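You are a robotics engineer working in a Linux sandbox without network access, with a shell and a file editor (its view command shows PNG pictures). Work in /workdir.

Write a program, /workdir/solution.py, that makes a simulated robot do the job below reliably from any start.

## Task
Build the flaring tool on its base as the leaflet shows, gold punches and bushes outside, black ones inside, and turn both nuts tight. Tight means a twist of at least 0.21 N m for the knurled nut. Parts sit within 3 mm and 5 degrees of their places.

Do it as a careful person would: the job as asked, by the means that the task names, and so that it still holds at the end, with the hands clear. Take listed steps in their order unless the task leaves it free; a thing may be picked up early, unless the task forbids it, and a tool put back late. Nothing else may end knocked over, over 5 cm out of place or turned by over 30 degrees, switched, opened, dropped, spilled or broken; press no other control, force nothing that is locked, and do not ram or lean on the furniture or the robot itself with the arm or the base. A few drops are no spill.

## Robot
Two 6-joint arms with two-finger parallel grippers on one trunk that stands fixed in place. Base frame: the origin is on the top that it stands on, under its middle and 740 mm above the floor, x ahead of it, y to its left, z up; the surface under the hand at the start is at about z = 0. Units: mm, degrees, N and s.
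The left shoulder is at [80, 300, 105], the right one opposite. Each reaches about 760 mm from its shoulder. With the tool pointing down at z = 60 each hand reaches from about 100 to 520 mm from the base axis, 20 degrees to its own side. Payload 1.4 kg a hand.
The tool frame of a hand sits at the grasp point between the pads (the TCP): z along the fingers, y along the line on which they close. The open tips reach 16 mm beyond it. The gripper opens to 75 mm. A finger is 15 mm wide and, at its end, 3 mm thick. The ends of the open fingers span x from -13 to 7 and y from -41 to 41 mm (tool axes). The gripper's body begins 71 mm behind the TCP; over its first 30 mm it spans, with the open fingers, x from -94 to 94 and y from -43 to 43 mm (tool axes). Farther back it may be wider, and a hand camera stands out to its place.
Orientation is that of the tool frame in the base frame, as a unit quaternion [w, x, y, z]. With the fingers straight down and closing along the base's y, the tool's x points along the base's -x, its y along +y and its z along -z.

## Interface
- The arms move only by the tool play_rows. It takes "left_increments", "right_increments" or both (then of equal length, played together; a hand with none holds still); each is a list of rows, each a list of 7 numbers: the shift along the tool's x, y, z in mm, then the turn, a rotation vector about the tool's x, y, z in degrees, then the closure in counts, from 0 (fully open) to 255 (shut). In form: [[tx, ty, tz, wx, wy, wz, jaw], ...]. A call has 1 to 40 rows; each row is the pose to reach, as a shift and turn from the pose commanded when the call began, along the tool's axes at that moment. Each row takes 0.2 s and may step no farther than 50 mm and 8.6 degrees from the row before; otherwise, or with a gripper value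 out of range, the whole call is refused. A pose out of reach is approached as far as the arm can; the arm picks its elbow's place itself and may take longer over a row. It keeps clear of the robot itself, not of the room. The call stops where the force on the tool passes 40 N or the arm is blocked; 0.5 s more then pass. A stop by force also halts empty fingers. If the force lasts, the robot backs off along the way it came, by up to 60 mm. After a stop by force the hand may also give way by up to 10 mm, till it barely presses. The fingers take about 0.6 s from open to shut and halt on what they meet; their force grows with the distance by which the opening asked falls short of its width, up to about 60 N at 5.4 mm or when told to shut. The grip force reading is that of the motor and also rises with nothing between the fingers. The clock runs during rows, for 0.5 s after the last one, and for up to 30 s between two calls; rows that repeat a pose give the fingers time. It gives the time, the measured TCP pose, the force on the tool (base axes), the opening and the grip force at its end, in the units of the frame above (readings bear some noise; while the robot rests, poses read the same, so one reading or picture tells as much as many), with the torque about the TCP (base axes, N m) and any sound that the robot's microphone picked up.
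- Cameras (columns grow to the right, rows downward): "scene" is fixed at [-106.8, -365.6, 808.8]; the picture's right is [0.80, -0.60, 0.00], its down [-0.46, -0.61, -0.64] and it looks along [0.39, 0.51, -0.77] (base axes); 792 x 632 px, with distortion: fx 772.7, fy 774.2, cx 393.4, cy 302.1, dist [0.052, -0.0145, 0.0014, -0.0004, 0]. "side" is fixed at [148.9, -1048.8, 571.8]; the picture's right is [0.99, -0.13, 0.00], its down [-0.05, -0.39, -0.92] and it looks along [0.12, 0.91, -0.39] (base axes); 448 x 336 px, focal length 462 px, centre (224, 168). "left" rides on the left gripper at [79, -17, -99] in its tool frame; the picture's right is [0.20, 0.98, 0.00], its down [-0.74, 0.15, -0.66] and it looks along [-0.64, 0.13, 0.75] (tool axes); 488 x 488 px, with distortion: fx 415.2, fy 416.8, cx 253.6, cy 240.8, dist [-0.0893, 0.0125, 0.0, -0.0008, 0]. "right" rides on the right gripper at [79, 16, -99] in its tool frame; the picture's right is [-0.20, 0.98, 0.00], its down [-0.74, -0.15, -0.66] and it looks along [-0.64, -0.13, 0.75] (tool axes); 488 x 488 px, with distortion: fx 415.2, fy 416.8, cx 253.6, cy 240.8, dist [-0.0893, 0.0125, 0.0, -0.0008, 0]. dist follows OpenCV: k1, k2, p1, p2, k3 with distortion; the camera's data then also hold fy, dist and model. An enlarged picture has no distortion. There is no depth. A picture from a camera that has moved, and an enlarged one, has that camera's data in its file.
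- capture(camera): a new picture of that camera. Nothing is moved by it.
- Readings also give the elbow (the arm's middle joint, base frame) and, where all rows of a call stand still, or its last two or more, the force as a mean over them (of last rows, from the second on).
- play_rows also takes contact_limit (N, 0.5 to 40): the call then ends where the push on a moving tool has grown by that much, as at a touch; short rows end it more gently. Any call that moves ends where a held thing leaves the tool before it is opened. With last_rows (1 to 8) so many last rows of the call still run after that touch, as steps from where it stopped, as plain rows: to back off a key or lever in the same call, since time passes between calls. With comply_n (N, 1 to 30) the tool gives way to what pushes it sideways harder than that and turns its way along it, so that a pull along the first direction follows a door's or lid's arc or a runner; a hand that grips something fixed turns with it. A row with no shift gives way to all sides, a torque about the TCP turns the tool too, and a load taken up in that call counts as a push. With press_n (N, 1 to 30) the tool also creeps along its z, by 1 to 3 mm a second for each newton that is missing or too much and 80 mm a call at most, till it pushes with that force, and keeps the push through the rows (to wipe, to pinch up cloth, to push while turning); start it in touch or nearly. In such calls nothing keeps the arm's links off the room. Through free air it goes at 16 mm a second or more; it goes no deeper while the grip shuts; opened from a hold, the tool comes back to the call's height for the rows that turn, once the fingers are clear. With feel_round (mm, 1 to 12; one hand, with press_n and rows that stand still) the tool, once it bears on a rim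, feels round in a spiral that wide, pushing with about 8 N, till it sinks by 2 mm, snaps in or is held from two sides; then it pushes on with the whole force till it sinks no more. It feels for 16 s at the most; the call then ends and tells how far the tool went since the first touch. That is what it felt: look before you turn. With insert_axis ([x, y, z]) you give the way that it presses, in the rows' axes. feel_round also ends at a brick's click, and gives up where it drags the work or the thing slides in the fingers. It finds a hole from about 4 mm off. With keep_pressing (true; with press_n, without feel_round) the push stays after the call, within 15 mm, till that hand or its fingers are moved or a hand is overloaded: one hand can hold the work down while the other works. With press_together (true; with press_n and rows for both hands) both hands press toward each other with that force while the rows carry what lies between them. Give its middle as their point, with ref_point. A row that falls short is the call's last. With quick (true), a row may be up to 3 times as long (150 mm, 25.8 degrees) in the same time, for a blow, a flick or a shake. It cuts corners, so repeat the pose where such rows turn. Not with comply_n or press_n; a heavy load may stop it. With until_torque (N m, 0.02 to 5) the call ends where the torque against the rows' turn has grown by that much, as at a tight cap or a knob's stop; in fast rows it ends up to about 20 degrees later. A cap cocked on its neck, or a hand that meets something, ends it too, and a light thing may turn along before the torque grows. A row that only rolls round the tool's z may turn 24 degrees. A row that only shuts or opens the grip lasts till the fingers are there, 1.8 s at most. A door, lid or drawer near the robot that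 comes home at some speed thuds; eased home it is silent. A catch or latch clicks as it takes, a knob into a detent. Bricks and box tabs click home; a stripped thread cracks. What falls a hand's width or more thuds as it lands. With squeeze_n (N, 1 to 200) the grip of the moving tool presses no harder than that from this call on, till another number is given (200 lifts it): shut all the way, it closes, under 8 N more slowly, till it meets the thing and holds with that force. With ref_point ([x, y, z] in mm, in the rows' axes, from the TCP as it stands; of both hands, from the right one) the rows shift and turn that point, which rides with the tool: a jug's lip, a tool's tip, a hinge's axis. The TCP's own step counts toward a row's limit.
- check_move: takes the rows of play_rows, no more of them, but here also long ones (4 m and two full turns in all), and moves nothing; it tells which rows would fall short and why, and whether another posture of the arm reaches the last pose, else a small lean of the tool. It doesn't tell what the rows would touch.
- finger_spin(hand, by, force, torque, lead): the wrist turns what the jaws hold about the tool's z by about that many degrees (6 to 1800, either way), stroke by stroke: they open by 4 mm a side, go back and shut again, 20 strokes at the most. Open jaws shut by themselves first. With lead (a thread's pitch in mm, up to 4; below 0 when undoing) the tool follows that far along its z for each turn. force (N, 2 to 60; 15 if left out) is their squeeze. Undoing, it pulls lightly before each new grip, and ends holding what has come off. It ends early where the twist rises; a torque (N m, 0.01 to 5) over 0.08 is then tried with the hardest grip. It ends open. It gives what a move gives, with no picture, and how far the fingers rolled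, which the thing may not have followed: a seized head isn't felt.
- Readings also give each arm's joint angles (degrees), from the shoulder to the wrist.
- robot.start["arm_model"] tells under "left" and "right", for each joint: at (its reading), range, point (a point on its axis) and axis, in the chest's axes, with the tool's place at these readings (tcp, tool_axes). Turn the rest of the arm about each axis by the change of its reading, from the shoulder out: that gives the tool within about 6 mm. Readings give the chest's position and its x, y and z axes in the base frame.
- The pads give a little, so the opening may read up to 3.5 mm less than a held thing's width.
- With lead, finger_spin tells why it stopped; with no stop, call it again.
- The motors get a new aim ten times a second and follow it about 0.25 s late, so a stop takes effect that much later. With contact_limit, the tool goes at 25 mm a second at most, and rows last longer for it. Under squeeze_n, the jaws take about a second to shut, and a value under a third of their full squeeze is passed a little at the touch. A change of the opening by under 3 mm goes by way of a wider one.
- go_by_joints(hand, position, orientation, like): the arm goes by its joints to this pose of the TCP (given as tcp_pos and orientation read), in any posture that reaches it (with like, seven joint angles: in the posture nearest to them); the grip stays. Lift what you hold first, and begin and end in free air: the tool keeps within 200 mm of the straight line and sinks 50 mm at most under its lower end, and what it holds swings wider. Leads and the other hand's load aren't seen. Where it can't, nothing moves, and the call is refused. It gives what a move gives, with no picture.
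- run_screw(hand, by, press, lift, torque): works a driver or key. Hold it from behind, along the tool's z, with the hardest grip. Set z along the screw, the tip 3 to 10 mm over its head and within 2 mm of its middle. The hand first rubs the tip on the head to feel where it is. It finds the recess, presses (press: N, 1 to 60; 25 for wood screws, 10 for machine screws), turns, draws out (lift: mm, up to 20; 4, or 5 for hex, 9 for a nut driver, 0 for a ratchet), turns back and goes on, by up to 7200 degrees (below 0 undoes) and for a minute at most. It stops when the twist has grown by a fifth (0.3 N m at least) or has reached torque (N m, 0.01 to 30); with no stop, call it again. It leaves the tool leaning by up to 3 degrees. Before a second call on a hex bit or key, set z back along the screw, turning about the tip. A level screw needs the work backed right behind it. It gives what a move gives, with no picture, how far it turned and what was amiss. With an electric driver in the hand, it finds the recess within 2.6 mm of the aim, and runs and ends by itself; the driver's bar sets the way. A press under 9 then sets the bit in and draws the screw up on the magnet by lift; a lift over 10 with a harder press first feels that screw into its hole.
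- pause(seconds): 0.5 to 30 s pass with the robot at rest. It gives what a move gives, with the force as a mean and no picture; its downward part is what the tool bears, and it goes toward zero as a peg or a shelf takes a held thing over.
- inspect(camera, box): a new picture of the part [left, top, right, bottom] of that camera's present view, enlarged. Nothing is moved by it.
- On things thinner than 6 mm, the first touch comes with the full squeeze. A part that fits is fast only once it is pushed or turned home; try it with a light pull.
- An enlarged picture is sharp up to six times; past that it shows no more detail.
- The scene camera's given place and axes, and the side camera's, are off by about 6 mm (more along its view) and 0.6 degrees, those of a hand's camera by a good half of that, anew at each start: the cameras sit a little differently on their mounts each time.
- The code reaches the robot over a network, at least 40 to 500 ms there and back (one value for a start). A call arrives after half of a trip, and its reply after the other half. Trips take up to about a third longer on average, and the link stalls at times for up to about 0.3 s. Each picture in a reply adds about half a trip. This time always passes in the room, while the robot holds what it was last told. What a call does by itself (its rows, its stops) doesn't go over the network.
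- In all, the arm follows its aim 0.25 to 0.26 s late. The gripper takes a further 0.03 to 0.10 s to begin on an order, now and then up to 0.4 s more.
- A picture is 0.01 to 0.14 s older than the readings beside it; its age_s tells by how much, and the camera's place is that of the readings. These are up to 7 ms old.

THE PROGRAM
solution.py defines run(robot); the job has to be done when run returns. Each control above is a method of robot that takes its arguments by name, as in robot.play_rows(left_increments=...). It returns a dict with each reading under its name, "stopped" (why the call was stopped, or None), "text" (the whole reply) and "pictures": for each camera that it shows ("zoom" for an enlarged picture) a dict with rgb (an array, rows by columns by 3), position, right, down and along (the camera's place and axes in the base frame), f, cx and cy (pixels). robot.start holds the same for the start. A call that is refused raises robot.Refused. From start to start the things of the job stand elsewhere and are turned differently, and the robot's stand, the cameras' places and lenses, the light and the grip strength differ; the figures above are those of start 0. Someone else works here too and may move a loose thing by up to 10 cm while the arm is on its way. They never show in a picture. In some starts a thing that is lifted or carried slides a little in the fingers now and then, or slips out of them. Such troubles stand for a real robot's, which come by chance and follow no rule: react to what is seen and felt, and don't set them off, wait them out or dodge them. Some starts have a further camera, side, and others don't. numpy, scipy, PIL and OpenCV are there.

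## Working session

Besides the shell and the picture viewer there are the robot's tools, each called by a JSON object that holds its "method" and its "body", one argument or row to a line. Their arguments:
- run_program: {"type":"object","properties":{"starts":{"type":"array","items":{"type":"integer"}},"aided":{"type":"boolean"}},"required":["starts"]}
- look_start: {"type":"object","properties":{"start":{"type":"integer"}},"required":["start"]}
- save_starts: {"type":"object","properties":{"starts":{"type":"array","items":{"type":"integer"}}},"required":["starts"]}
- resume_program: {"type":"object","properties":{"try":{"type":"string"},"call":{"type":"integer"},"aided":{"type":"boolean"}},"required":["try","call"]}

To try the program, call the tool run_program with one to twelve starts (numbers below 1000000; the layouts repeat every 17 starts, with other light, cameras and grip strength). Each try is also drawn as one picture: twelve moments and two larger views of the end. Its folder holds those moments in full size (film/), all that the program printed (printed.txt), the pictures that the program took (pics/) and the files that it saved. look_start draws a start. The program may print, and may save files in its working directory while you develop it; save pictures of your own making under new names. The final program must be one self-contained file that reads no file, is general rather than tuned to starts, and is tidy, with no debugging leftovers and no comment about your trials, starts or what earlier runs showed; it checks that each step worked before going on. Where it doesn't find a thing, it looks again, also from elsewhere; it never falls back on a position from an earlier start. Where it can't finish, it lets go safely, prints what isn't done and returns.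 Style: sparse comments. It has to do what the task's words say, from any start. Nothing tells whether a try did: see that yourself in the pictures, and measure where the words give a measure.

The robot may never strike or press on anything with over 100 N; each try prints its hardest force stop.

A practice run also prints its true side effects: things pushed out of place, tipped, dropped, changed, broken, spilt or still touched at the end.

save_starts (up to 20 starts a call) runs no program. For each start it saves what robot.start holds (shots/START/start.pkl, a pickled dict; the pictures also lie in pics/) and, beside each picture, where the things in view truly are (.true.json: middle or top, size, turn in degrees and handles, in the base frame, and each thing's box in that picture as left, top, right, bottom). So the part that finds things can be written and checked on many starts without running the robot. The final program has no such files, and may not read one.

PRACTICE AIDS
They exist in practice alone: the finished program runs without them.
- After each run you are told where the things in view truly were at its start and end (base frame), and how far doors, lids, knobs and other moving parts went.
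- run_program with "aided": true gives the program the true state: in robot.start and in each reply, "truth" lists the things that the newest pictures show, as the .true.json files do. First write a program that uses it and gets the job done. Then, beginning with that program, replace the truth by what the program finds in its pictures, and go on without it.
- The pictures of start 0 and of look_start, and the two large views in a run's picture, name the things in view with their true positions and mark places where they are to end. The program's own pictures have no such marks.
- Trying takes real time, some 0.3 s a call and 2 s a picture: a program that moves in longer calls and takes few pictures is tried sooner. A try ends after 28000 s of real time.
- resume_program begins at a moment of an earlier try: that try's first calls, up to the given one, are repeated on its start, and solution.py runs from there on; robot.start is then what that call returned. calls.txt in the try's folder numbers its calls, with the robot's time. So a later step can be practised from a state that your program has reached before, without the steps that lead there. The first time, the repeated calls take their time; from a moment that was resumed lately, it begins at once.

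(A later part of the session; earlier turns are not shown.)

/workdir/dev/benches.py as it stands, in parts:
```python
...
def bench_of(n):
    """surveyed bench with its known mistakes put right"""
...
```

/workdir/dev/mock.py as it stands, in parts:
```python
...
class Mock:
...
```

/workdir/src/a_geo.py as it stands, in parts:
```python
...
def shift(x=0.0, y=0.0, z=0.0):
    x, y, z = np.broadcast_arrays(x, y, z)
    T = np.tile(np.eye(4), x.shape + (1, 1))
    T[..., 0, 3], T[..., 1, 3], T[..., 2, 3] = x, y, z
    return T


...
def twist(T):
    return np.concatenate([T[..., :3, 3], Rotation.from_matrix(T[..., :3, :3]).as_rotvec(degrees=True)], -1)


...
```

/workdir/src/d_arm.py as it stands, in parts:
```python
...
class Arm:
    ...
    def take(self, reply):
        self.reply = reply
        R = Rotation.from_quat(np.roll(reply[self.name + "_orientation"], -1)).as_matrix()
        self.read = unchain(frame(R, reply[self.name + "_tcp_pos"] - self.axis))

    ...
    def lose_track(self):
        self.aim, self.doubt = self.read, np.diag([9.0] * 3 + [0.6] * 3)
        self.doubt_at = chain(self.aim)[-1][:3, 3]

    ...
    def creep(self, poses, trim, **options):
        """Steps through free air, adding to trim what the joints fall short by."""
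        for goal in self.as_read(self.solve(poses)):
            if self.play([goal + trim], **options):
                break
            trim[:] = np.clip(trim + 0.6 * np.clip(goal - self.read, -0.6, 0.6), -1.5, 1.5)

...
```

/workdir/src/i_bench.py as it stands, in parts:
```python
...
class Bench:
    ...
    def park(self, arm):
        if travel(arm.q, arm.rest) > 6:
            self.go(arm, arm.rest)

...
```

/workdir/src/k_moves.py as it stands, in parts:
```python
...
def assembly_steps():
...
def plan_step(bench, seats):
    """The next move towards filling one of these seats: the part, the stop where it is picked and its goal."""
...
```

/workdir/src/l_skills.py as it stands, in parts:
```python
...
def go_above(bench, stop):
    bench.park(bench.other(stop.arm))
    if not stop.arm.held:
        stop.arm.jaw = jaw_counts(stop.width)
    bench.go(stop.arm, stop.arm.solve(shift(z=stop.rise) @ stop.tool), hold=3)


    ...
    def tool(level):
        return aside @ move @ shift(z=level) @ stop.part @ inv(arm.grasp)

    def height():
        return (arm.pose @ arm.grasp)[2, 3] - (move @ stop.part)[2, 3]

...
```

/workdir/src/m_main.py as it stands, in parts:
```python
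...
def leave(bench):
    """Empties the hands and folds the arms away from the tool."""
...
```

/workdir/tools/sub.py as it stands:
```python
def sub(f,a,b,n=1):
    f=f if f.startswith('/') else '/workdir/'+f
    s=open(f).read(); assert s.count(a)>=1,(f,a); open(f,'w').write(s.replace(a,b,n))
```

```bash
cd /workdir; cat src/l_skills.py; cat dev/devrun.py; cat dev/t_mock.py
```

```text
from k_moves import *


# ---------------------------------------------------------------- picking and placing

DITHERS = [(0, 0), (0, 0), (1.5, 0), (-1.5, 0), (0, 1.2), (0, -1.2), (3, 0), (-3, 0)]
PITCH = np.array([0.0, 1.0, 0.0])


def see_held(bench, arm):
    """Measures how the part sits between the fingers; tells whether it has shifted much."""
    thing, before = arm.held, arm.grasp
    if arm.width < 2:
        raise Trouble("the %s has slipped out" % thing.shape.name)
    thing.T = arm.pose @ arm.grasp
    view = arm.look_at(thing)
    thing.T, view.mask, fits = view.tool @ arm.grasp, 0 * view.mask, []
    for spread, search, most in (((1.5, 0.3, 0.8, 0.7, 2, 0.7), 5, 3), ((6, 0.4, 4, 1, 8, 1), 18, 30)):
        fits.append(Fit(view, [thing], spread, arm.hand_solids(view.tool) + bench.room(), view.tool[:3, :3], 1.5, search,
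                        spins(PITCH, most, 3)))
        if fits[0].support > 0.68:
            break
    fit = fits[-1] if fits[-1].support > fits[0].support + 0.08 else fits[0]
    if fit.support > 0.45:
        thing.T, arm.grasp = fit.T, inv(view.tool) @ fit.T
    arm.load = np.c_[apply(arm.grasp, thing.shape.spheres[:, :3]), thing.shape.spheres[:, 3]]
    return norm(apply(arm.grasp, thing.shape.hull) - apply(before, thing.shape.hull), axis=1).max() > 4


def see_base(bench, arm, search=0.0, but=None):
    """How the base seems moved, seen from where the arm is."""
    group = [t for t in bench.group(bench.base) if t is not but]
    others = bench.room(*group) + (arm.held.solids() if arm.held else [])
    return Fit(arm.look(), group, (3, 3, 1, 0.3, 0.3, 1), others, reach=3, search=search, keep=2)


def check_colour(bench, view, thing):
    for family in (BUSH, PUNCH):
        if thing.shape in family.values():
            share = {s: colour_share(view, Thing(s, thing.T), bench.room(thing)) for s in family.values()}
            log('  colour', thing.shape.name, [round(v, 2) for v in share.values()])
            if max(share.values()) > share[thing.shape] + 0.3:
                thing.shape = max(share, key=share.get)
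                raise Trouble("this is a %s" % thing.shape.name)


def go_above(bench, stop):
    bench.park(bench.other(stop.arm))
    if not stop.arm.held:
        stop.arm.jaw = jaw_counts(stop.width)
    bench.go(stop.arm, stop.arm.solve(shift(z=stop.rise) @ stop.tool), hold=3)


def close_on(arm, shape, width, **options):
    arm.set_jaws(0, **options)
    arm.play([arm.aim] * 2)
    log('  grip', arm.width)
    if abs(arm.width - shape.width + 1.5) > 3.5:
        arm.set_jaws(width, squeeze_n=200)
        raise Trouble("the jaws did not close on the %s" % shape.name)


def pick(bench, thing, stop):
    arm, shape, tool = stop.arm, thing.shape, stop.tool
    go_above(bench, stop)
    spread = (5, 5, 0.7, 0.7, 0.7, 4) if shape.round else (1.5, 1.5, 1.5, 0.4, 0.4, 0.6)
    for search, height in ((12 if shape.round else 5, 22), (4, 1)):
        view = bench.tinted(arm.look_at(thing, search + 8), arm.name, False)
        fit = Fit(view, [thing], spread, bench.room(thing), search=search, tries=spins(UP, 12 * lies(shape, thing.T), 4))
        if fit.support > 0.45:
            thing.T, tool = fit.T, fit.move @ tool
        elif height > 1:
            forget(bench, thing)
            raise Trouble("the %s is not where it was" % shape.name)
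        if height > 1:
            check_colour(bench, view, thing)
            stopped = arm.slide(shift(z=height) @ tool, 14)
        else:
            stopped = arm.slide(shift(z=height) @ tool, 5, contact_limit=16)
        if stopped and arm.pose[2, 3] > tool[2, 3] + 3:
            raise Trouble("the fingers met something beside the %s" % shape.name)
    arm.settle(tool, 0.7, 4)
    log('  at', twist(inv(tool) @ arm.pose))
    close_on(arm, shape, stop.width)
    slip = inv(arm.pose) @ tool
    arm.held, arm.grasp = thing, shift(slip[0, 3], 0, slip[2, 3]) @ inv(stop.tool) @ stop.part
    thing.on, arm.load = arm, None
    if arm.slide(shift(z=stop.rise) @ arm.pose, 10):
        raise Trouble("the %s did not come up" % shape.name)
    see_held(bench, arm)


def stop_at(site):
    return site.best(0) or site.best(0, -0.9)


def let_go(bench, arm, stop, T, on=None):
    thing = arm.held
    arm.set_jaws(stop.width)
    arm.play([arm.aim] * 2)
    thing.T, thing.on, arm.held, arm.load = T, on, None, None
    arm.slide(shift(z=max(30, stop.rise - stop.drop)) @ arm.pose, 12)


def find_spot(bench, arm, wanted, avoid):
    """Where to put the held part; at worst it is set down as it is held, to settle by itself."""
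    thing = arm.held
    spots = (T for tilt in stable_tilts(thing) + [angle(arm.grasp[:3, 2], -UP)]
             for T in free_spots(bench, thing, tilt, [arm], avoid)[:100])
    for T in itertools.chain(wanted, spots):
        stop = stop_at(spot_site(bench, arm, thing, arm.grasp[None], T, (0, 4)))
        if stop:
            return stop
    raise Trouble("no place to lay down the %s" % thing.shape.name)


def lay_down(bench, arm, wanted=()):
    """Sets the held part on bare table, at the wanted place if that can be done."""
    thing, taken = arm.held, []
    for _ in range(4):
        stop = find_spot(bench, arm, () if taken else wanted, taken)
        go_above(bench, stop)
        see_held(bench, arm)
        tool = shift(z=stop.drop) @ stop.part @ inv(arm.grasp)
        if not arm.slide(shift(z=8) @ tool, 5, contact_limit=16):
            arm.slide(shift(z=-1.5) @ tool, 3, contact_limit=10)
        if arm.width < 2:
            raise Trouble("the %s has slipped out" % thing.shape.name)
        if arm.pose[2, 3] < tool[2, 3] + 6:
            break
        arm.slide(shift(z=stop.rise) @ tool, 10)
        taken.append(rod(stop.part[:3, 3], stop.part[:3, 3] + UP, 50))
    else:
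        raise Trouble("the %s meets something wherever it is put" % thing.shape.name)
    let_go(bench, arm, stop, shift(*((arm.pose @ arm.grasp)[:2, 3] - stop.part[:2, 3])) @ stop.part)
    thing.staged += 1
    if thing.shape.round:
        fit = Fit(arm.look_at(thing, 30), [thing], (8, 8, 0.7, 0.7, 0.7, 12), bench.room(thing), search=20,
                  tries=spins(UP, 32 * lies(thing.shape, thing.T), 4))
        if fit.support < 0.45:
            forget(bench, thing)
            raise Trouble("the %s did not stay where it was put" % thing.shape.name)
        thing.T = fit.T


def insert(bench, arm, seat, stop, dither):
    """Lowers the held part through its gates, with a fresh look at the base before each; tells whether it got home."""
    def tool(level):
        return aside @ move @ shift(z=level) @ stop.part @ inv(arm.grasp)

    def height():
        return (arm.pose @ arm.grasp)[2, 3] - (move @ stop.part)[2, 3]

    def look(search):
        arm.held.T = arm.pose @ arm.grasp
        fit = see_base(bench, arm, search)
        if fit.support < 0.4:
            raise Trouble("the base is not where it was")
        return fit.move

    def push(goal, enough):
        """Presses down; if the part sticks, stirs it round under that pressure."""
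        for radius in (0, 1.3, 2.6):
            a = np.radians(np.arange(0, 451, 45))
            r = radius * np.minimum(1, np.minimum(a, a[::-1]))
            poses = shift(r * np.cos(a), r * np.sin(a)) @ tool(goal) if radius else tool(
                np.linspace(height(), goal, int(abs(height() - goal) / 3) + 2)[1:])
            arm.play(list(arm.as_read(arm.solve(poses)) + trim), contact_limit=16)
            log('  push', radius, round(goal, 1), round(height(), 1), (arm.pose - tool(goal))[:2, 3], arm.reply[arm.name + '_contact_force'])
            if height() < enough:
                return True
        return False

    trim, across = np.zeros(6), unit(arm.pose[:2, 1])
    aside, move = shift(*(dither[0] * across[::-1] * (1, -1) + dither[1] * across)), look(10)
    for gate in seat.gates:
        arm.creep(tool(gate + np.array([7, 4.5])[gate + np.array([7, 4.5]) < max(height(), gate + 5)]), trim, contact_limit=16)
        move = look(6)
        arm.creep(tool(gate + np.array([3, 2, 1])), trim, contact_limit=16)
        log('  at gate', gate, round(height() - gate, 1), (arm.pose - tool(gate))[:2, 3], trim)
        if not push(max(gate - 9, stop.drop - 1.5), max(gate - 4.5, stop.drop + 2)):
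            return False
    push(stop.drop - 1.5, stop.drop + 2)
    if norm(apply(move, bench.base.centre) - bench.base.centre) > 2.5:
        T = move @ bench.base.T
        bench.relocate(bench.base, flat(*T[:2, 3], 0, heading(T[:2, 0])))
    return True


def see_seated(bench, arm, thing, here):
    """How far above its place on the base a part is seen, or None; the first look may be from where the hand is."""
    sights, seen = [], None
    for look in range(3):
        if look or not here:
            sights.append(bench.look_from(arm, thing.centre, (200, 240, 280), lambda s: 3 * abs(angle(s, UP) - 50) + sum(
                2 * np.maximum(60 - angle(s, earlier), 0) for earlier in sights if earlier is not None)))
        base = see_base(bench, arm, 8, but=thing)
        fit = Fit(base.view, [Thing(thing.shape, base.move @ thing.T)], (0.3, 0.3, 8, 0.5, 0.5, 0.5),
                  [s.moved(base.move) for s in solids_of(base.things)], reach=2, search=20)
        if fit.support > 0.5 and fit.covariance[2, 2] < 1 and norm(fit.x[:2]) < 1.5 and fit.x[2] > -3.5:
            seen = fit.x[2]
            if abs(seen) < 2:
                break
    return seen


def fit_in(bench, arm, seat):
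    thing, name = arm.held, seat.shape.name
    for dither in DITHERS:
        stop = stop_at(seat_site(bench, arm, thing, arm.grasp[None], seat))
        if stop is None:
            raise Trouble("the %s cannot be fitted as it is held" % name)
        log('  place', stop.cost, stop.drop, arm.solve(stop.tool))
        go_above(bench, stop)
        if not see_held(bench, arm):
            if insert(bench, arm, seat, stop, dither):
                break
            arm.slide(shift(z=(shift(z=stop.rise) @ stop.tool)[2, 3] - arm.pose[2, 3]) @ arm.pose, 6)
    else:
        raise Trouble("the %s does not go in" % name)
    let_go(bench, arm, stop, bench.base.T @ seat.T, bench.base)
    height = see_seated(bench, arm, thing, True)
    if height is None:
        forget(bench, thing)
        raise Trouble("the %s is not in its place" % name)
    if height > 2.5:
        thing.T, thing.on = shift(z=height) @ thing.T, None
        raise Trouble("the %s has not gone home" % name)
    seat.thing = thing


def drag(bench, stop, pull, way):
    """Slides the base over the table by one of its posts."""
    arm = stop.arm
    go_above(bench, stop)
    fit = see_base(bench, arm, 12)
    tool = fit.move @ stop.tool
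    if fit.support < 0.45 or arm.slide(tool, 5, contact_limit=16):
        raise Trouble("the base is not where it was")
    close_on(arm, GUIDE, stop.width, squeeze_n=25)
    arm.slide(pull @ arm.pose, 7)
    log('  dragged', (arm.pose - pull @ tool)[:3, 3], arm.reply[arm.name + '_contact_force'])
    share = norm((arm.pose - tool)[:2, 3]) / norm(pull[:2, 3])
    bench.relocate(bench.base, way[round(min(share, 1) * (len(way) - 1))])
    arm.set_jaws(stop.width + 10, squeeze_n=200)
    arm.slide(shift(z=stop.rise) @ arm.pose, 10)
    if not look_over(bench, bench.base, 30):
        raise Trouble("the base is not where it was drawn to")


TWIST, LEAD = 0.45, 1.5


def see_nut(bench, arm, seat, search):
    nut = seat.thing
    view = arm.look_at(nut, search + 6)
    view.mask[:] = 0
    fit = Fit(view, [nut], (search / 3, search / 3, 2, 0.3, 0.3, 0.1), arm.hand_solids(view.tool) + bench.room(nut),
              search=search)
    if fit.support < 0.4:
        seat.thing = None
        forget(bench, nut)
        raise Trouble("the nut is not where it was")
    nut.T = shift(*fit.T[:3, 3])
    return nut.T[2, 3]


def turn_nut(bench, seat, floor):
    """Turns a nut down to a height, or until two strokes running end against its twist; gives the angle turned."""
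    def grip(a=0.0):
        return shift(*nut.T[:2, 3], nut.T[2, 3] - 0.5) @ turn(2, yaw - a) @ inv(NUT_HOLD)

    def arc(start, end, lead):
        return arm.solve(np.array([shift(z=-lead * a / 360) @ grip(a)
                                   for a in np.linspace(start, end, int(abs(end - start) / 4) + 2)[1:]]))

    nut, seat.tight = seat.thing, False
    arm, yaw, span = plan_strokes(bench, nut.centre)
    if span < 30:
        raise Trouble("no arm can turn this nut")
    bench.park(bench.other(arm))
    arm.jaw, stops, total, history = jaw_counts(NUT.width + 12), 0, 0, []
    bench.go(arm, arm.solve(shift(z=18) @ grip()), hold=3)
    while not seat.tight:
        z = see_nut(bench, arm, seat, 6 if history else 14)
        low = z < NUT_END + 2
        stalled = stops > 4 or any(total - then > 700 and above - z < 1.2 for then, above in history)
        history.append((total, z))
        if z < floor + 0.25 or (stalled and low):
            seat.tight = stalled
            break
        if stalled:
            if z > NUT_START - 1.5:
                seat.thing = nut.on = None
            raise Trouble("the nut does not run down")
        arm.slide(grip(), 4)
        arm.settle(grip(), 1.0, 2)
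        close_on(arm, NUT, NUT.width + 12)
        stopped = arm.follow(arc(0, min(span, (z - floor) * 360 / LEAD + 20), LEAD), hold=0,
                             degrees=2.5 if stops else 4 if low else 7.6, until_torque=TWIST)
        turned = (yaw - heading((arm.pose @ NUT_HOLD)[:2, 0]) + 30) % 360 - 30
        log('  stroke', nut.T[:3, 3], round(turned), stopped and stopped[:60])
        stops = stops + 1 if stopped and turned < 40 else int(bool(stopped))
        total, seat.tight = total + turned, low and stops > 1
        arm.set_jaws(NUT.width + 12)
        arm.follow(arc(turned, 0, 0), hold=2)
    arm.slide(shift(z=25) @ grip(), 8)
    return total


def tighten(bench, seats):
    """The backing plate rocks on the punches, so the nuts go down in turns until neither turns any more."""
    for seat, other in [seats, seats[::-1]] * 7:
        checkpoint(bench)
        floor = -np.inf if other.tight else min(other.thing.T[2, 3] - 1.2, NUT_END + 1)
        if turn_nut(bench, seat, floor) > 90:
            other.tight = False
        log('  nuts', [(round(s.thing.T[2, 3], 1), s.tight) for s in seats])
        if seat.tight and other.tight:
            return
    raise Trouble("the nuts do not get tight")
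"""dev only: logging of fits and moves, truth seeding"""
import sys,os,time,traceback; sys.path[:0]=['/workdir/dev','/workdir/src']
from truth import *
import c_vision
from draw import draw
np.set_printoptions(linewidth=200,suppress=True,precision=1)
LOG=open('log.txt','a'); T0=time.time(); N=[0]; ROBOT=[None]
def log(*a): print('%4d %4d'%(time.time()-T0,ROBOT[0].t if ROBOT[0] else 0),*a,file=LOG,flush=True)
CAP=[4200]
class Spy:
    def __init__(s,r): s.r=r; s.start=r.start; s.Refused=r.Refused; s.t=0; s.n=int(os.environ.get('N0',0)); ROBOT[0]=s; s.views=[]
    def __getattr__(s,k):
        f=getattr(s.r,k)
        def g(**kw):
            if time.time()-T0>CAP[0]: raise TimeoutError('dev cap')
            o=f(**kw); s.n+=1; s.t=o.get('time_s',s.t)
            if o.get('stopped'): log('   STOP',k,s.n,o['stopped'])
            if k=='finger_spin' or 'sound' in o.get('text','').lower() or any(w in o.get('text','') for w in('click','thud','crack','slid','left the','out of reach','short')): log('   TEXT',s.n,' | '.join(l for l in o['text'].split('\n') if not l.startswith(('left_','right_','chest','time_s')))[:400],o.get('left_joint angles'),o.get('right_joint angles'))
            return o
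        return g
PEND=[]
def flush_pics():
    views=[]
    for f in PEND:
        if not any(f.view.rgb is v.rgb for v in views): views.append(f.view)
    for v in views:
        os.makedirs('fits',exist_ok=True); n=getattr(v,'number',0)
        cv2.imwrite('fits/%04d.jpg'%n,draw(v,PEND,1.5 if v.size[0]<600 else 1,mask=False),[1,85])
        d={k:x for k,x in vars(v).items() if k not in('tone','fields','shades','arm','rgb','mask')}
        with open('fits/%04d.pkl'%n,'wb') as o: _P(o).dump((d,cv2.imencode('.png',v.rgb)[1],[f.args for f in PEND if f.view.rgb is v.rgb]))
    PEND.clear()
def load_fits(f):
    d,png,args=load(f); v=c_vision.View.__new__(c_vision.View); vars(v).update(d); v.rgb=cv2.imdecode(png,1)
    v.tone=cv2.GaussianBlur(16*np.sqrt(v.rgb.astype(np.float32)+8),(0,0),0.7); v.mask=cv2.imdecode(args[0][0],0); return v,[a[1:] for a in args]
_init=c_vision.Fit.__init__; _vinit=c_vision.View.__init__
def vinit(s,*a,**k):
    flush_pics(); _vinit(s,*a,**k); s.number=ROBOT[0].n if ROBOT[0] else 0
def init(s,view,things,*a,**k):
    if not QUIET[0]: s.args=(cv2.imencode('.png',view.mask)[1],[Thing(t.shape,t.T) for t in things],a,k)
    _init(s,view,things,*a,**k)
    if not QUIET[0]:
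        if PEND and PEND[-1].view.rgb is not view.rgb: flush_pics()
        PEND.append(s)
        log('   fit#%d %-13s sup %.2f sc %.2f n %d'%(getattr(view,'number',0),getattr(things[0].shape,'name','tips'),s.support,s.score,s.count),s.x,np.sqrt(np.diag(s.covariance))[:3].round(2))
QUIET=[False]
c_vision.Fit.__init__=init; c_vision.View.__init__=vinit
def start_number(): return int(os.getcwd().split('start')[-1].split('_')[0])
import builtins; builtins.log=log
def seed(bench):
    from b_shapes import BOARD,BASE,RACK,Thing,BOARD_STOCK
    L=layout(start_number()); B=board_pose(L)
    bench.board=Thing(BOARD,B); bench.base=Thing(BASE,base_pose(L)); bench.things=[bench.board,bench.base]
    bench.things+=[Thing(sh,B@shift(x,y,z),bench.board) for sh,x,y,z in BOARD_STOCK]
    for t in L:
        sh=NAMES[t['name']]
        if sh in (DOWEL,DIE_PLATE,PUNCH_PLATE,BACKING_PLATE): bench.things.append(Thing(sh,flat(*t['centre'],t['yaw'])@shift(z=-sh.hi[2]/2)))
        if sh is BACKING_PLATE:
            for s in (-1,1):
                T=flat(*t['centre'][:2],0,t['yaw'])@shift(y=90*s)
                if T[0,3]<t['centre'][0]: bench.things.append(Thing(RACK,T@turn(2,90)))
    bench.walls=[box((600,-400,0),(900,500,300)),box((-300,max(B[1,3]+340,500),0),(900,1200,900))]
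import b_shapes
SHAPES={s.name:s for s in list(vars(b_shapes).values())+list(b_shapes.BUSH.values())+list(b_shapes.PUNCH.values()) if isinstance(s,b_shapes.Shape)}
class _P(pickle.Pickler):
    def persistent_id(s,o):
        if isinstance(o,b_shapes.Shape): return o.name
        if isinstance(o,Spy): return 'robot'
class _U(pickle.Unpickler):
    def persistent_load(s,k): return ROBOT[0] if k=='robot' else SHAPES[k]
def save(o,name=None):
    os.makedirs('state',exist_ok=True)
    with open(name or 'state/%d.pkl'%ROBOT[0].n,'wb') as f: _P(f).dump(o)
def load(f): return _U(open(f,'rb')).load()
RESUME=[None]
def checkpoint(bench): flush_pics(); save(bench); log('checkpoint',ROBOT[0].n)
def resumed(bench):
    if RESUME[0]:
        b=load(RESUME[0]); b.steps=getattr(b,'steps',bench.steps); return b
    return bench
builtins.checkpoint=checkpoint; builtins.resumed=resumed
import sys,os; sys.path[:0]=['/workdir/dev','/workdir/src']
os.makedirs('/tmp/w',exist_ok=True); os.chdir('/tmp/w')
import devrun, m_main
```

```bash
cd /workdir; PYTHONPATH=tools python3 - <<'E'
from sub import sub
sub('src/l_skills.py', "arm.creep(tool(gate + np.array([7, 4.5])[gate + np.array([7, 4.5]) < max(height(), gate + 5)]), trim, contact_limit=16)", "arm.creep(tool(gate + np.array([7, 4.5] if height() > gate + 7 else [4.5])), trim, contact_limit=16)")
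E
python3 dev/t_mock.py; cat dev/mock.py; cat tools/par.sh; cat dev/t_plan.py; ls benches
```

```text
from truth import *
import copy
class Mock:
    class Refused(Exception): pass
    def __init__(s,n):
        s.start=pickle.load(open(f'/workdir/shots/{n%17}/start.pkl','rb')); s.r={k:v for k,v in s.start.items() if k!='pictures'}
        s.arms={h:Arm(s,h) for h in ('left','right')}; s.T={h:a.pose for h,a in s.arms.items()}; s.calls=0; s.r['text']=''; s.r['stopped']=None
    def play_rows(s,left_increments=None,right_increments=None,**k):
        s.r=dict(s.r); s.calls+=1
        for h,rows in (('left',left_increments),('right',right_increments)):
            if rows:
                assert len(rows)<=40
                T=[np.eye(4)]+[from_twist(r[:6]) for r in rows]
                for a,b in zip(T,T[1:]):
                    d=twist(inv(a)@b); assert norm(d[:3])<50 and norm(d[3:])<8.6,d
                s.T[h]=s.T[h]@T[-1]; x,y,z,w=Rotation.from_matrix(s.T[h][:3,:3]).as_quat()
                s.r[h+'_tcp_pos']=list(s.T[h][:3,3]); s.r[h+'_orientation']=[w,x,y,z]; s.r[h+'_width']=75*(1-rows[-1][6]/255)
                s.r['time_s']+=0.2*len(rows)+0.7
        return s.r
    def capture(s,camera):
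        p=dict(s.start['pictures'][camera])
        if camera in s.T:
            C=s.T[camera]@s.arms[camera].given_mount; p.update(right=C[:3,0],down=C[:3,1],along=C[:3,2],position=C[:3,3])
        return {'pictures':{camera:p}}
    def inspect(s,camera,box): return {'pictures':{'zoom':s.capture(camera)['pictures'][camera]}}
#!/bin/bash
# par.sh script mode ids... : runs on 2 cores
export OMP_NUM_THREADS=1 OPENBLAS_NUM_THREADS=1; s=$1; m=$2; shift 2; cd /workdir/dev
printf '%s\n' "$@" | xargs -P2 -I{} python3 $s $m {} 2>&1 | sort -n -s -k1,1
from benches import *
def lean_of(stop):
    G=inv(stop.tool)@stop.part; return round(float(angle(G[:3,2],-UP)*np.sign(G[0,2])))
def pos(T): return '(%d,%d,%d)'%(T[0,3],T[1,3],heading(T[:2,0]))
THR=float(os.environ.get('THR',45))
def sim(b,out,parts=True):
    t0=time.time()
    for _ in range(8):
        if awkwardness(b,b.base.T)<THR: break
        p=plan_drag(b)
        if not p: break
        stop,pull,ways,blockers=p
        if blockers:
            c,s,T=plan_aside(b,blockers[0],avoid=[Thing(BASE,w).solids()[0] for w in ways[::3]])
            out.append('clear %s %.0f'%(blockers[0].shape.name,c))
            if not s: break
            blockers[0].T=T; continue
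        a=awkwardness(b,b.base.T); old=b.base.T; b.relocate(b.base,ways[-1])
        out.append('drag %s lean %d %s>%s %.0f>%.0f'%(stop.arm.name[0],lean_of(stop),pos(old),pos(b.base.T),a,awkwardness(b,b.base.T)))
    out.append('awk %.0f t%.0f'%(awkwardness(b,b.base.T),time.time()-t0))
    for x in (-80,80):
        a,y,sp=plan_strokes(b,apply(b.base.T,(x,0,0))); out.append('%s%d'%(a and a.name[0],sp))
    if not parts: return
    for step in assembly_steps():
        for _ in range(14):
            seats=[s for s in step if not s.thing]
            if not seats: break
            t0=time.time(); thing,stop,goal=plan_step(b,seats)
            nm=''.join(w[:2] for w in thing.shape.name.split())
            if isinstance(goal,Seat):
                G=(inv(stop.tool)@stop.part)[None]; s2=seat_site(b,stop.arm,thing,G,goal).best(0,0.5)
                if not s2: print(out,stop.arm.name,lean_of(stop),stop.cost,goal.shape.name,thing.shape.name)
                out.append('%s:%s%d/%.0f/%.0f%s'%(nm,stop.arm.name[0].upper(),lean_of(stop),stop.cost,s2.cost,'' if time.time()-t0<8 else ' t%.0f'%(time.time()-t0)))
                goal.thing=thing; thing.on=b.base; thing.T=b.base.T@goal.T
            else:
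                out.append('[%s:%s%d/%.0f %s>%s t%.0f]'%(nm,stop.arm.name[0].upper(),lean_of(stop),stop.cost,pos(thing.T),pos(goal),time.time()-t0)); thing.T=goal; thing.on=None; thing.staged+=1
        else: out.append('LOOP')
if __name__=='__main__':
    parts=sys.argv[1]=='all'
    for n in map(int,sys.argv[2:]):
        b=bench_of(n); out=[]
        for a in b.arms: a.read=a.rest.copy()
        try: sim(b,out,parts)
        except Trouble as e: out.append('FAIL %s'%e)
        print(n,' '.join(out),flush=True)
0.pkl
1.pkl
10.pkl
11.pkl
12.pkl
13.pkl
14.pkl
16.pkl
2.pkl
3.pkl
4.pkl
5.pkl
6.pkl
7.pkl
8.pkl
9.pkl
```

```bash
cd /workdir; cat src/h_plan.py src/b_shapes.py src/a_geo.py
```

```text
from g_find import *


# ---------------------------------------------------------------- choosing holds

def holds(shape, upright=True):
    """Poses that a part may have in the tool frame, and a cost for each."""
    if shape.round:
        most = 70 if upright else 135
        lean, depth, offset, roll = grid(np.arange(-most, most + 1, 5), (3, 7, 11, 13), [0], [0])
    else:
        lean, depth, offset, roll = grid(np.arange(-40, 41, 5), (7, 10.5, 13, 14.5), (-30, -15, 0, 15, 30),
                                         (-10, -5, 0, 5, 10))
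    G = shift(z=depth) @ turn(1, lean) @ turn(0, roll) @ DOWN @ shift(-offset, 0, -shape.grip)
    return G, 0.4 * depth + 4 * np.maximum(depth - 12, 0) + 0.012 * offset ** 2 + 2.5 * abs(roll) + 0.05 * abs(lean)


def twins(shape, T):
    """Poses in which a part looks the same and the jaws could close on it about level."""
    if not shape.round:
        return T @ turn(2, [0, 180])
    if not lies(shape, T):
        return T @ turn(2, np.arange(0, 360, 15))
    out = T @ turn(2, heading(T[2, :2]) + (np.arange(-30, 31, 5) + [[0], [180]]).ravel())
    return np.concatenate([out, out @ shift(z=shape.hi[2]) @ DOWN]) if shape in (DOWEL, SPRING, COLLAR) else out


class Site:
    """The ways in which an arm can come straight down to a part at T, or set it there, with each hold.

    The way down starts rise above T. The jaws may open at any of the heights in drops, or close askew
    by any of the angles in skews, which swings the part into line.
    """

    def __init__(self, arm, shape, G, T, rise, solids, gape, drops=(0,), skews=(0,), screens=()):
        self.arm, self.width, self.stops = arm, min(shape.width + gape, FULL_OPEN), {}
        self.solids = solids + Thing(shape, T).solids()
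        poses = twins(shape, T)
        self.drop, skew, k = grid(drops, skews, range(len(poses)))
        grip = apply(poses[k.astype(int)], [(0, 0, shape.grip)])[:, 0].T
        self.poses = shift(*grip) @ turn(2, skew) @ shift(*-grip) @ poses[k.astype(int)]
        self.tool = self.poses @ inv(G)[:, None]
        self.rises = self.drop + (rise - self.drop) * np.array([0, 0.1, 0.25, 0.45, 0.7, 1])[:, None]
        slack = np.minimum(*[arm.slack(arm.solve(shift(z=z) @ self.tool)) for z in self.rises[[0, -1]]])
        tilt = angle(self.tool[..., :3, 2], -UP)
        roll = abs(90 - angle(self.tool[..., :3, 1], UP)) * shape.round
        eyes = (shift(z=rise) @ self.tool @ arm.mount)[..., :3, 3]
        blind = sum(s.blocks(T[:3, 3] + rise * UP, eyes, -4) for s in screens)
        low = (shift(z=self.drop) @ self.tool)[..., 2, :]
        tips = low[..., 3] + TIP * low[..., 2] - 5 * abs(low[..., 0]) - shape.width / 2 * abs(low[..., 1])
        cost = (40 / np.maximum(slack, 1) + 0.05 * tilt + 0.6 * roll + 0.5 * self.drop + 0.25 * abs(skew) + 8 * blind
                + 0.3 * np.maximum(angle(eyes - T[:3, 3] - rise * UP, UP) - 65, 0) + 4 * np.maximum(0.5 - tips, 0))
        self.cost = np.where((slack > 1.5) & (tips > -1.5), cost, np.inf)

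    def best(self, hold, need=0.6):
        if (hold, need) not in self.stops:
            self.stops[hold, need] = None
            order = np.argsort(self.cost[hold])
            for part in np.split(order[np.isfinite(self.cost[hold, order])], [4, 16]):
                for z in self.rises:
                    if len(part):
                        q = self.arm.solve(shift(z=z[part]) @ self.tool[hold, part])
                        gaps = self.arm.gaps(q, self.solids, self.width, brush=4)
                        part = part[(gaps > need) & (self.arm.slack(q) > 1)]
                if len(part):
                    self.stops[hold, need] = Stop(self, hold, part[0])
                    break
        return self.stops[hold, need]


class Stop:
    def __init__(self, site, hold, k):
        self.arm, self.cost, self.width, self.drop = site.arm, site.cost[hold, k], site.width, site.drop[k]
        self.part, self.tool, self.rise = site.poses[k], site.tool[hold, k], site.rises[-1, k]


def best_pair(sites, hold_cost):
    """The cheapest hold that serves one of these pairs of sites: its cost, and the stop at the first site."""
    limit, best = np.inf, (np.inf, None)
    for pick, place in sites:
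        bound = hold_cost + pick.cost.min(1) + place.cost.min(1)
        for hold in np.argsort(bound):
            if bound[hold] >= limit:
                break
            if pick.best(hold) and place.best(hold):
                cost = hold_cost[hold] + pick.best(hold).cost + place.best(hold).cost
                if cost < best[0]:
                    limit, best = cost - 2, (cost, pick.best(hold))
    return best
from a_geo import *


# ---------------------------------------------------------------- the parts

class Shape:
    """Boxes, turned bodies (x, y, profile of radius and height), holes (x, y, z, radius, chamfer), printed lines."""

    def __init__(self, name, colour, boxes=(), turned=(), holes=(), lines=(), pitch=0.25):
        self.name, self.colour, self.pitch, self.holes = name, colour, pitch, holes
        self.solids = [box(lo, hi) for lo, hi in boxes]
        self.barrels = []
        edges = []
        for lo, hi in boxes:
            for k, si, sj in itertools.product(range(3), (0, 1), (0, 1)):
                i, j = (k + 1) % 3, (k + 2) % 3
                t = np.arange(lo[k] + 1, hi[k] - 1, pitch)
                P = np.zeros((len(t), 3))
                P[:, k], P[:, i], P[:, j] = t, (lo, hi)[si][i], (lo, hi)[sj][j]
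                e = np.eye(3)
                edges.append(np.stack(np.broadcast_arrays(P, e[k], e[i] * (2 * si - 1), e[j] * (2 * sj - 1)), 1))
        for x, y, profile in turned:
            p = np.array(profile, float)
            d = unit(np.diff(p, axis=0))
            for k in range(1, len(p) - 1):
                if d[k - 1, 0] * d[k, 1] > d[k - 1, 1] * d[k, 0]:
                    edges.append(self.circle(x, y, *p[k], (d[k - 1, 1], -d[k - 1, 0]), (d[k, 1], -d[k, 0])))
                else:
                    edges.append(self.circle(x, y, *p[k], *[(1, 0)] * 2))
            for k in range(1, len(p) - 2):
                (r, z0), (r1, z1) = p[k], p[k + 1]
                if r == r1 and z1 - z0 > 2:
                    self.barrels.append((x, y, r, z0, z1))
                    self.solids.append(rod((x, y, p[k - 1, 1]), (x, y, p[k + 2, 1]), r))
        for x, y, z, r, chamfer in holes:
            edges.append(self.circle(x, y, r + chamfer, z, (0, 1), (0, 1)))
            if chamfer:
                edges.append(self.circle(x, y, r, z - chamfer, (-0.6, 0.8), (-0.6, 0.8)))
        for a, b in np.array(lines, float):
            P = np.linspace(a, b, int(norm(b - a) / pitch))
            edges.append(np.stack(np.broadcast_arrays(P, unit(b - a), UP, UP), 1))
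        self.edges = np.concatenate(edges)
        self.hull = np.concatenate([s.corners() for s in self.solids])
        self.lo, self.hi = self.hull.min(0), self.hull.max(0)
        self.round, self.width = not boxes, 2 * self.hi[1]

    def circle(self, x, y, r, z, *normals):
        a = np.arange(0, 2 * np.pi, self.pitch / r)
        e = np.stack([np.cos(a), np.sin(a), 0 * a], 1)
        return np.stack([e * r + (x, y, z), np.cross(UP, e)] + [e * u + UP * v for u, v in normals], 1)

    def outline(self, eye, spacing):
        """Points and tangents of the edges that face an eye."""
        E = self.edges[::max(1, round(spacing / self.pitch))]
        sight = unit(eye - E[:, 0])
        E = E[((E[:, 2:] * sight[:, None]).sum(-1) > 0.03).any(1)]
        P, tangent = [E[:, 0]], [E[:, 1]]
        for x, y, r, z0, z1 in self.barrels:
            far, z = np.hypot(eye[0] - x, eye[1] - y), np.arange(z0 + 0.5, z1 - 0.3, spacing)
            for a in np.arctan2(eye[1] - y, eye[0] - x) + np.arccos(min(r / far, 1)) * np.array([-1, 1]):
                P.append(np.stack(np.broadcast_arrays(x + r * np.cos(a), y + r * np.sin(a), z), 1))
                tangent.append(np.tile(UP, (len(z), 1)))
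        return np.concatenate(P), np.concatenate(tangent)


def pin(name, colour, side, grip, bore=(), shank=0):
    """A turned part; side lists radius and height from the bottom up, grip is where the jaws take it."""
    top = side[-1][1]
    shape = Shape(name, colour, turned=[(0, 0, [(0, 0)] + side + [(0, top)])], holes=[(0, 0, top, *bore)] if bore else [])
    shape.grip, shape.shank = grip, shank
    shape.spheres = np.c_[shape.hull[::2] * (0.95, 0.95, 1), np.full(len(shape.hull) // 2, 1.5)]
    return shape


def plate(name, colour, size, holes, turned=()):
    x, y, z = size
    shape = Shape(name, colour, [((-x / 2, -y / 2, 0), (x / 2, y / 2, z))], turned,
                  [(s * u, 0, z, r, 0.9) for u, r in holes for s in (-1, 1)], pitch=0.5)
    shape.grip = z / 2
    shape.spheres = grid(np.linspace(3 - x / 2, x / 2 - 3, int(x / 10)), np.linspace(3 - y / 2, y / 2 - 3, 5),
                         [4.5], [5]).T
    return shape


POST, PIN, OUTER, INNER, POST_TOP = 80, 50, 33, 11, 117
BASE = plate("base", "black", (200, 90, 22), [(PIN, 5.15)],
             [(s * POST, 0, [(0, 22), (7, 22), (7, 97), (5, 98.8), (5, 114.5), (4, POST_TOP), (0, POST_TOP)])
              for s in (-1, 1)])
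DIE_PLATE = plate("die plate", "steel", (120, 40, 14), [(PIN, 5.15), (OUTER, 5.15), (INNER, 5.15)])
PUNCH_PLATE = plate("punch plate", "red", (196, 44, 14), [(POST, 7.3), (OUTER, 4.15), (INNER, 4.15)])
BACKING_PLATE = plate("backing plate", "steel", (196, 44, 8), [(POST, 7.3)])
DOWEL = pin("dowel", "steel", [(3.85, 0), (5, 1.15), (5, 38.85), (3.85, 40)], 32, shank=16)
COLLAR = pin("collar", "gold", [(14, 0), (14, 9.5), (13.5, 10)], 5.5, (7.25, 0.9))
SPRING = pin("spring", "blue", [(12.5, 0), (12.5, 2.2), (12, 2.2), (12, 35.8), (12.5, 35.8), (12.5, 38)], 27, (7.5, 0))
NUT = pin("nut", "black", [(10.4, 0), (10.4, 5), (15.6, 5), (15.6, 16)], 10.5, (5.2, 0.9))
BUSH = {c: pin(c + " bush", c, [(4.2, 0), (5, 0.8), (5, 13), (7, 13), (7, 22.2), (6.2, 23)], 18.5, (1.3, 0), 13)
        for c in ("gold", "black")}
PUNCH = {c: pin(c + " punch", c, [(0.5, 0), (1.5, 1.9), (1.5, 12.3), (2.6, 12.3), (4, 13.5), (4, 30), (6, 30),
                                  (6, 39.2), (5.2, 40)], 35, shank=30) for c in ("gold", "black")}
GUIDE = pin("guide post", "steel", [(7, 0), (7, 97)], 58)
PLATES = [DIE_PLATE, PUNCH_PLATE, BACKING_PLATE]
PINS = [DOWEL, COLLAR, SPRING, NUT, *BUSH.values(), *PUNCH.values()]
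BOARD = Shape("board", "wood", [((-104, -104, 0), (104, 104, 35))], pitch=0.5,
              holes=[(-26, y, 35, 4.2, 0.9) for y in (-78, -26, 26, 78)] + [(26, y, 35, 5.2, 0.9) for y in (-78, 78)])
BOARD_STOCK = ([(BUSH["gold" if y > 0 else "black"], -78, y, 22) for y in (-78, -26, 26, 78)]
               + [(shape, x, s * y, 35) for shape, x, y in ((COLLAR, 26, 26), (SPRING, 78, 26), (NUT, 78, 78))
                  for s in (-1, 1)])
RACK = Shape("rack", "wood", [((-118, -105, 0), (118, 105, 11))] + [((-118, y - 6, 11), (118, y + 6, 22)) for y in (-25, 25)],
             pitch=0.5)
LEAFLET = Shape("leaflet", "paper", [((0, -209, -2), (298, 209, 0))], pitch=1.0,
                lines=[((8, y, 0), (268, y, 0)) for y in (-199, -100, 0, 100, 199)]
                + [((x, -199, 0), (x, 199, 0)) for x in (8, 95, 182, 268)])
LEAFLET_SLANT = turn(1, -60.5)


class Thing:
    staged = 0

    def __init__(self, shape, T, on=None):
        self.shape, self.T, self.on = shape, T, on

    @property
    def centre(self):
        return apply(self.T, (self.shape.lo + self.shape.hi) / 2)

    def solids(self):
        return [s.moved(self.T) for s in self.shape.solids]


def lies(shape, T):
    return shape.round and abs(T[2, 2]) < 0.94


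def solids_of(things):
    return [s for t in things for s in t.solids()]
import copy
import functools
import itertools

import cv2
import numpy as np
from numpy.linalg import inv, norm
from scipy.spatial.transform import Rotation


# ---------------------------------------------------------------- geometry (mm, degrees)

def shift(x=0.0, y=0.0, z=0.0):
    x, y, z = np.broadcast_arrays(x, y, z)
    T = np.tile(np.eye(4), x.shape + (1, 1))
    T[..., 0, 3], T[..., 1, 3], T[..., 2, 3] = x, y, z
    return T


def turn(axis, angle):
    a = np.radians(angle)
    i, j = (axis + 1) % 3, (axis + 2) % 3
    T = np.tile(np.eye(4), np.shape(a) + (1, 1))
    T[..., i, i] = T[..., j, j] = np.cos(a)
    T[..., j, i], T[..., i, j] = np.sin(a), -np.sin(a)
    return T


def frame(R, p):
    T = np.eye(4)
    T[:3, :3], T[:3, 3] = R, p
    return T


def flat(x, y, z, yaw):
    return shift(x, y, z) @ turn(2, yaw)


def from_twist(v):
    return frame(Rotation.from_rotvec(v[3:], degrees=True).as_matrix(), v[:3])


def twist(T):
    return np.concatenate([T[..., :3, 3], Rotation.from_matrix(T[..., :3, :3]).as_rotvec(degrees=True)], -1)


def apply(T, P):
    return np.asarray(P, float) @ np.swapaxes(T[..., :3, :3], -1, -2) + (
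        T[..., None, :3, 3] if T.ndim > 2 else T[:3, 3])


def unit(v):
    return v / np.maximum(norm(v, axis=-1, keepdims=True), 1e-12)


def heading(v):
    return np.degrees(np.arctan2(v[..., 1], v[..., 0]))


def angle(a, b):
    return np.degrees(np.arccos(np.clip((unit(a) * unit(b)).sum(-1), -1, 1)))


def wrap(a, period=360):
    return (a + period / 2) % period - period / 2


def grid(*axes):
    return np.array(list(itertools.product(*axes)), float).T


def along(a, b):
    """A frame midway between two points whose z runs from the first to the second."""
    z = unit(b - a)
    x = unit(np.cross(z, np.eye(3)[np.argmin(abs(z))]))
    return frame(np.stack([x, np.cross(z, x), z], 1), (a + b) / 2)


UP = np.array([0.0, 0.0, 1.0])
DOWN = turn(1, 180)


class Solid:
    """A box, or a cylinder about its z axis."""

    def __init__(self, T, half, rounded=False):
        self.T, self.half, self.rounded = T, np.array(half, float), rounded
        self.extent = abs(T[:3, :3]) @ self.half

    def moved(self, T):
        return Solid(T @ self.T, self.half, self.rounded)

    def local(self, P):
        return (P - self.T[:3, 3]) @ self.T[:3, :3]

    def distance(self, P):
        L = self.local(P)
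        d = abs(L) - self.half
        if self.rounded:
            d = np.stack([np.hypot(L[..., 0], L[..., 1]) - self.half[0], d[..., 2]], -1)
        return norm(np.maximum(d, 0), axis=-1) + np.minimum(d.max(-1), 0)

    def blocks(self, P, eye, shrink=0.0):
        o = self.local(P)
        d = self.local(eye) - o
        d = np.where(abs(d) < 1e-9, 1e-9, d)
        half = self.half - shrink
        a, b = (-half - o) / d, (half - o) / d
        near, far = np.minimum(a, b).max(-1), np.maximum(a, b).min(-1)
        if self.rounded:
            dd = (d[..., :2] ** 2).sum(-1)
            mid = -(o[..., :2] * d[..., :2]).sum(-1) / dd
            w = np.sqrt(np.maximum(mid ** 2 - ((o[..., :2] ** 2).sum(-1) - half[0] ** 2) / dd, 0))
            near, far = np.maximum(near, mid - w), np.minimum(far, mid + w)
        return np.maximum(near, 0) < np.minimum(far, 1)

    def corners(self):
        if self.rounded:
            a, z = grid(np.arange(16) * np.pi / 8, (-1, 1))
            return apply(self.T, np.stack([np.cos(a), np.sin(a), z], 1) * self.half)
        return apply(self.T, grid((-1, 1), (-1, 1), (-1, 1)).T * self.half)


def box(lo, hi):
    lo, hi = np.array(lo, float), np.array(hi, float)
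    return Solid(shift(*(lo + hi) / 2), (hi - lo) / 2)


def rod(a, b, r):
    a, b = np.array(a, float), np.array(b, float)
    return Solid(along(a, b), (r, r, norm(b - a) / 2), True)


def clearance(P, radii, solids, cap=12.0, floor=0.0):
    """Least gap between each set of spheres P[i] and the solids or the table."""
    gap = np.minimum((P[..., 2] - radii - floor).min(-1), cap)
    reach = radii.max() + cap
    lo, hi = P.min(1) - reach, P.max(1) + reach
    for s in solids:
        c = s.T[:3, 3]
        rows = np.flatnonzero(((c + s.extent > lo) & (c - s.extent < hi)).all(1) & (gap > -1))
        if len(rows):
            i, j = np.nonzero(P[rows, :, 2] < c[2] + s.extent[2] + radii + cap)
            np.minimum.at(gap, rows[i], s.distance(P[rows[i], j]) - radii[j])
    return gap
```

```bash
cd /workdir; cat dev/benches.py; cat > dev/t_go.py <<'E'
import os; os.makedirs('/tmp/w',exist_ok=True); os.chdir('/tmp/w')
from benches import *
from mock import Mock
import m_main
from m_main import *
n=int(sys.argv[2]); b=bench_of(n); r=Mock(n); b.robot=r
for a in b.arms: a.robot=r; a.take(r.start); a.lose_track()
t0=time.time()
for a in b.arms: b.park(a)
st=assembly_steps()
thing,stop,goal=plan_step(b,st[0])
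go_above(b,stop); a=stop.arm
print(n,'miss',twist(inv(shift(z=stop.rise)@stop.tool)@a.pose), r.calls, r.r['time_s'])
trim=np.zeros(6); a.creep(shift(z=np.array([40,30,20.]))@stop.tool,trim,contact_limit=16); print(n,trim)
leave(b); print(n,'ok',time.time()-t0,r.calls,r.r['time_s'])
E
tools/par.sh t_go.py x 0 3
```

```text
import sys,os; sys.path[:0]=['/workdir/dev','/workdir/src']
os.makedirs('/tmp/w',exist_ok=True); os.chdir('/tmp/w')
from devrun import *
from k_moves import *
import builtins
def bench_of(n):
    """surveyed bench with its known mistakes put right"""
    b=load(f'/workdir/benches/{n if n!=15 else 3}.pkl'); lay=layout(n)
    if not hasattr(b,'leaflet'): b.leaflet=[t for t in b.things if t.shape is LEAFLET][0]
    b.rng,b.setbacks=np.random.default_rng(0),0
    def put(shape,old,T):
        t=min((t for t in b.things if t.shape is shape),key=lambda t:norm(t.centre[:2]-old)); t.T=T
    if n==6: put(DOWEL,(472,-15),shift(459,462,0))
    if n==9: put(DOWEL,(286,510),shift(306,546,0))
    if n==13: put(BACKING_PLATE,(492,-143),flat(562,-484,22,-100))
    if n==15:
        b.relocate(b.base,base_pose(lay)); b.relocate(b.board,board_pose(lay))
        for sh in PLATES:
            t=[x for x in lay if NAMES[x['name']] is sh][0]; put(sh,(0,0),flat(*t['centre'],t['yaw'])@shift(z=-sh.hi[2]/2))
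        put(RACK,(0,0),flat(431,-185,0,6))
        for sh in (DOWEL,*PUNCH.values()):
            for t,x in zip([t for t in b.things if t.shape is sh],[x for x in lay if NAMES[x['name']] is sh]):
                t.T=shift(*x['centre'])@(turn(2,x['yaw']-90)@turn(1,83) if sh is not DOWEL else np.eye(4))@shift(z=-20)
        b.leaflet.T=shift(-5,30,0)@b.leaflet.T; b.screens=[s.moved(shift(-5,30,0)) for s in b.screens]
    return b
0 miss [-0. -0.  0. -0.  0. -0.] 3 8.100000000000001
0 [-0.  0. -0.  0. -0.  0.]
0 ok 0.6888694763183594 11 19.500000000000007
3 miss [ 0.  0. -0.  0.  0. -0.] 3 8.3
3 [-0. -0.  0. -0. -0. -0.]
3 ok 0.5100216865539551 11 19.900000000000002
```

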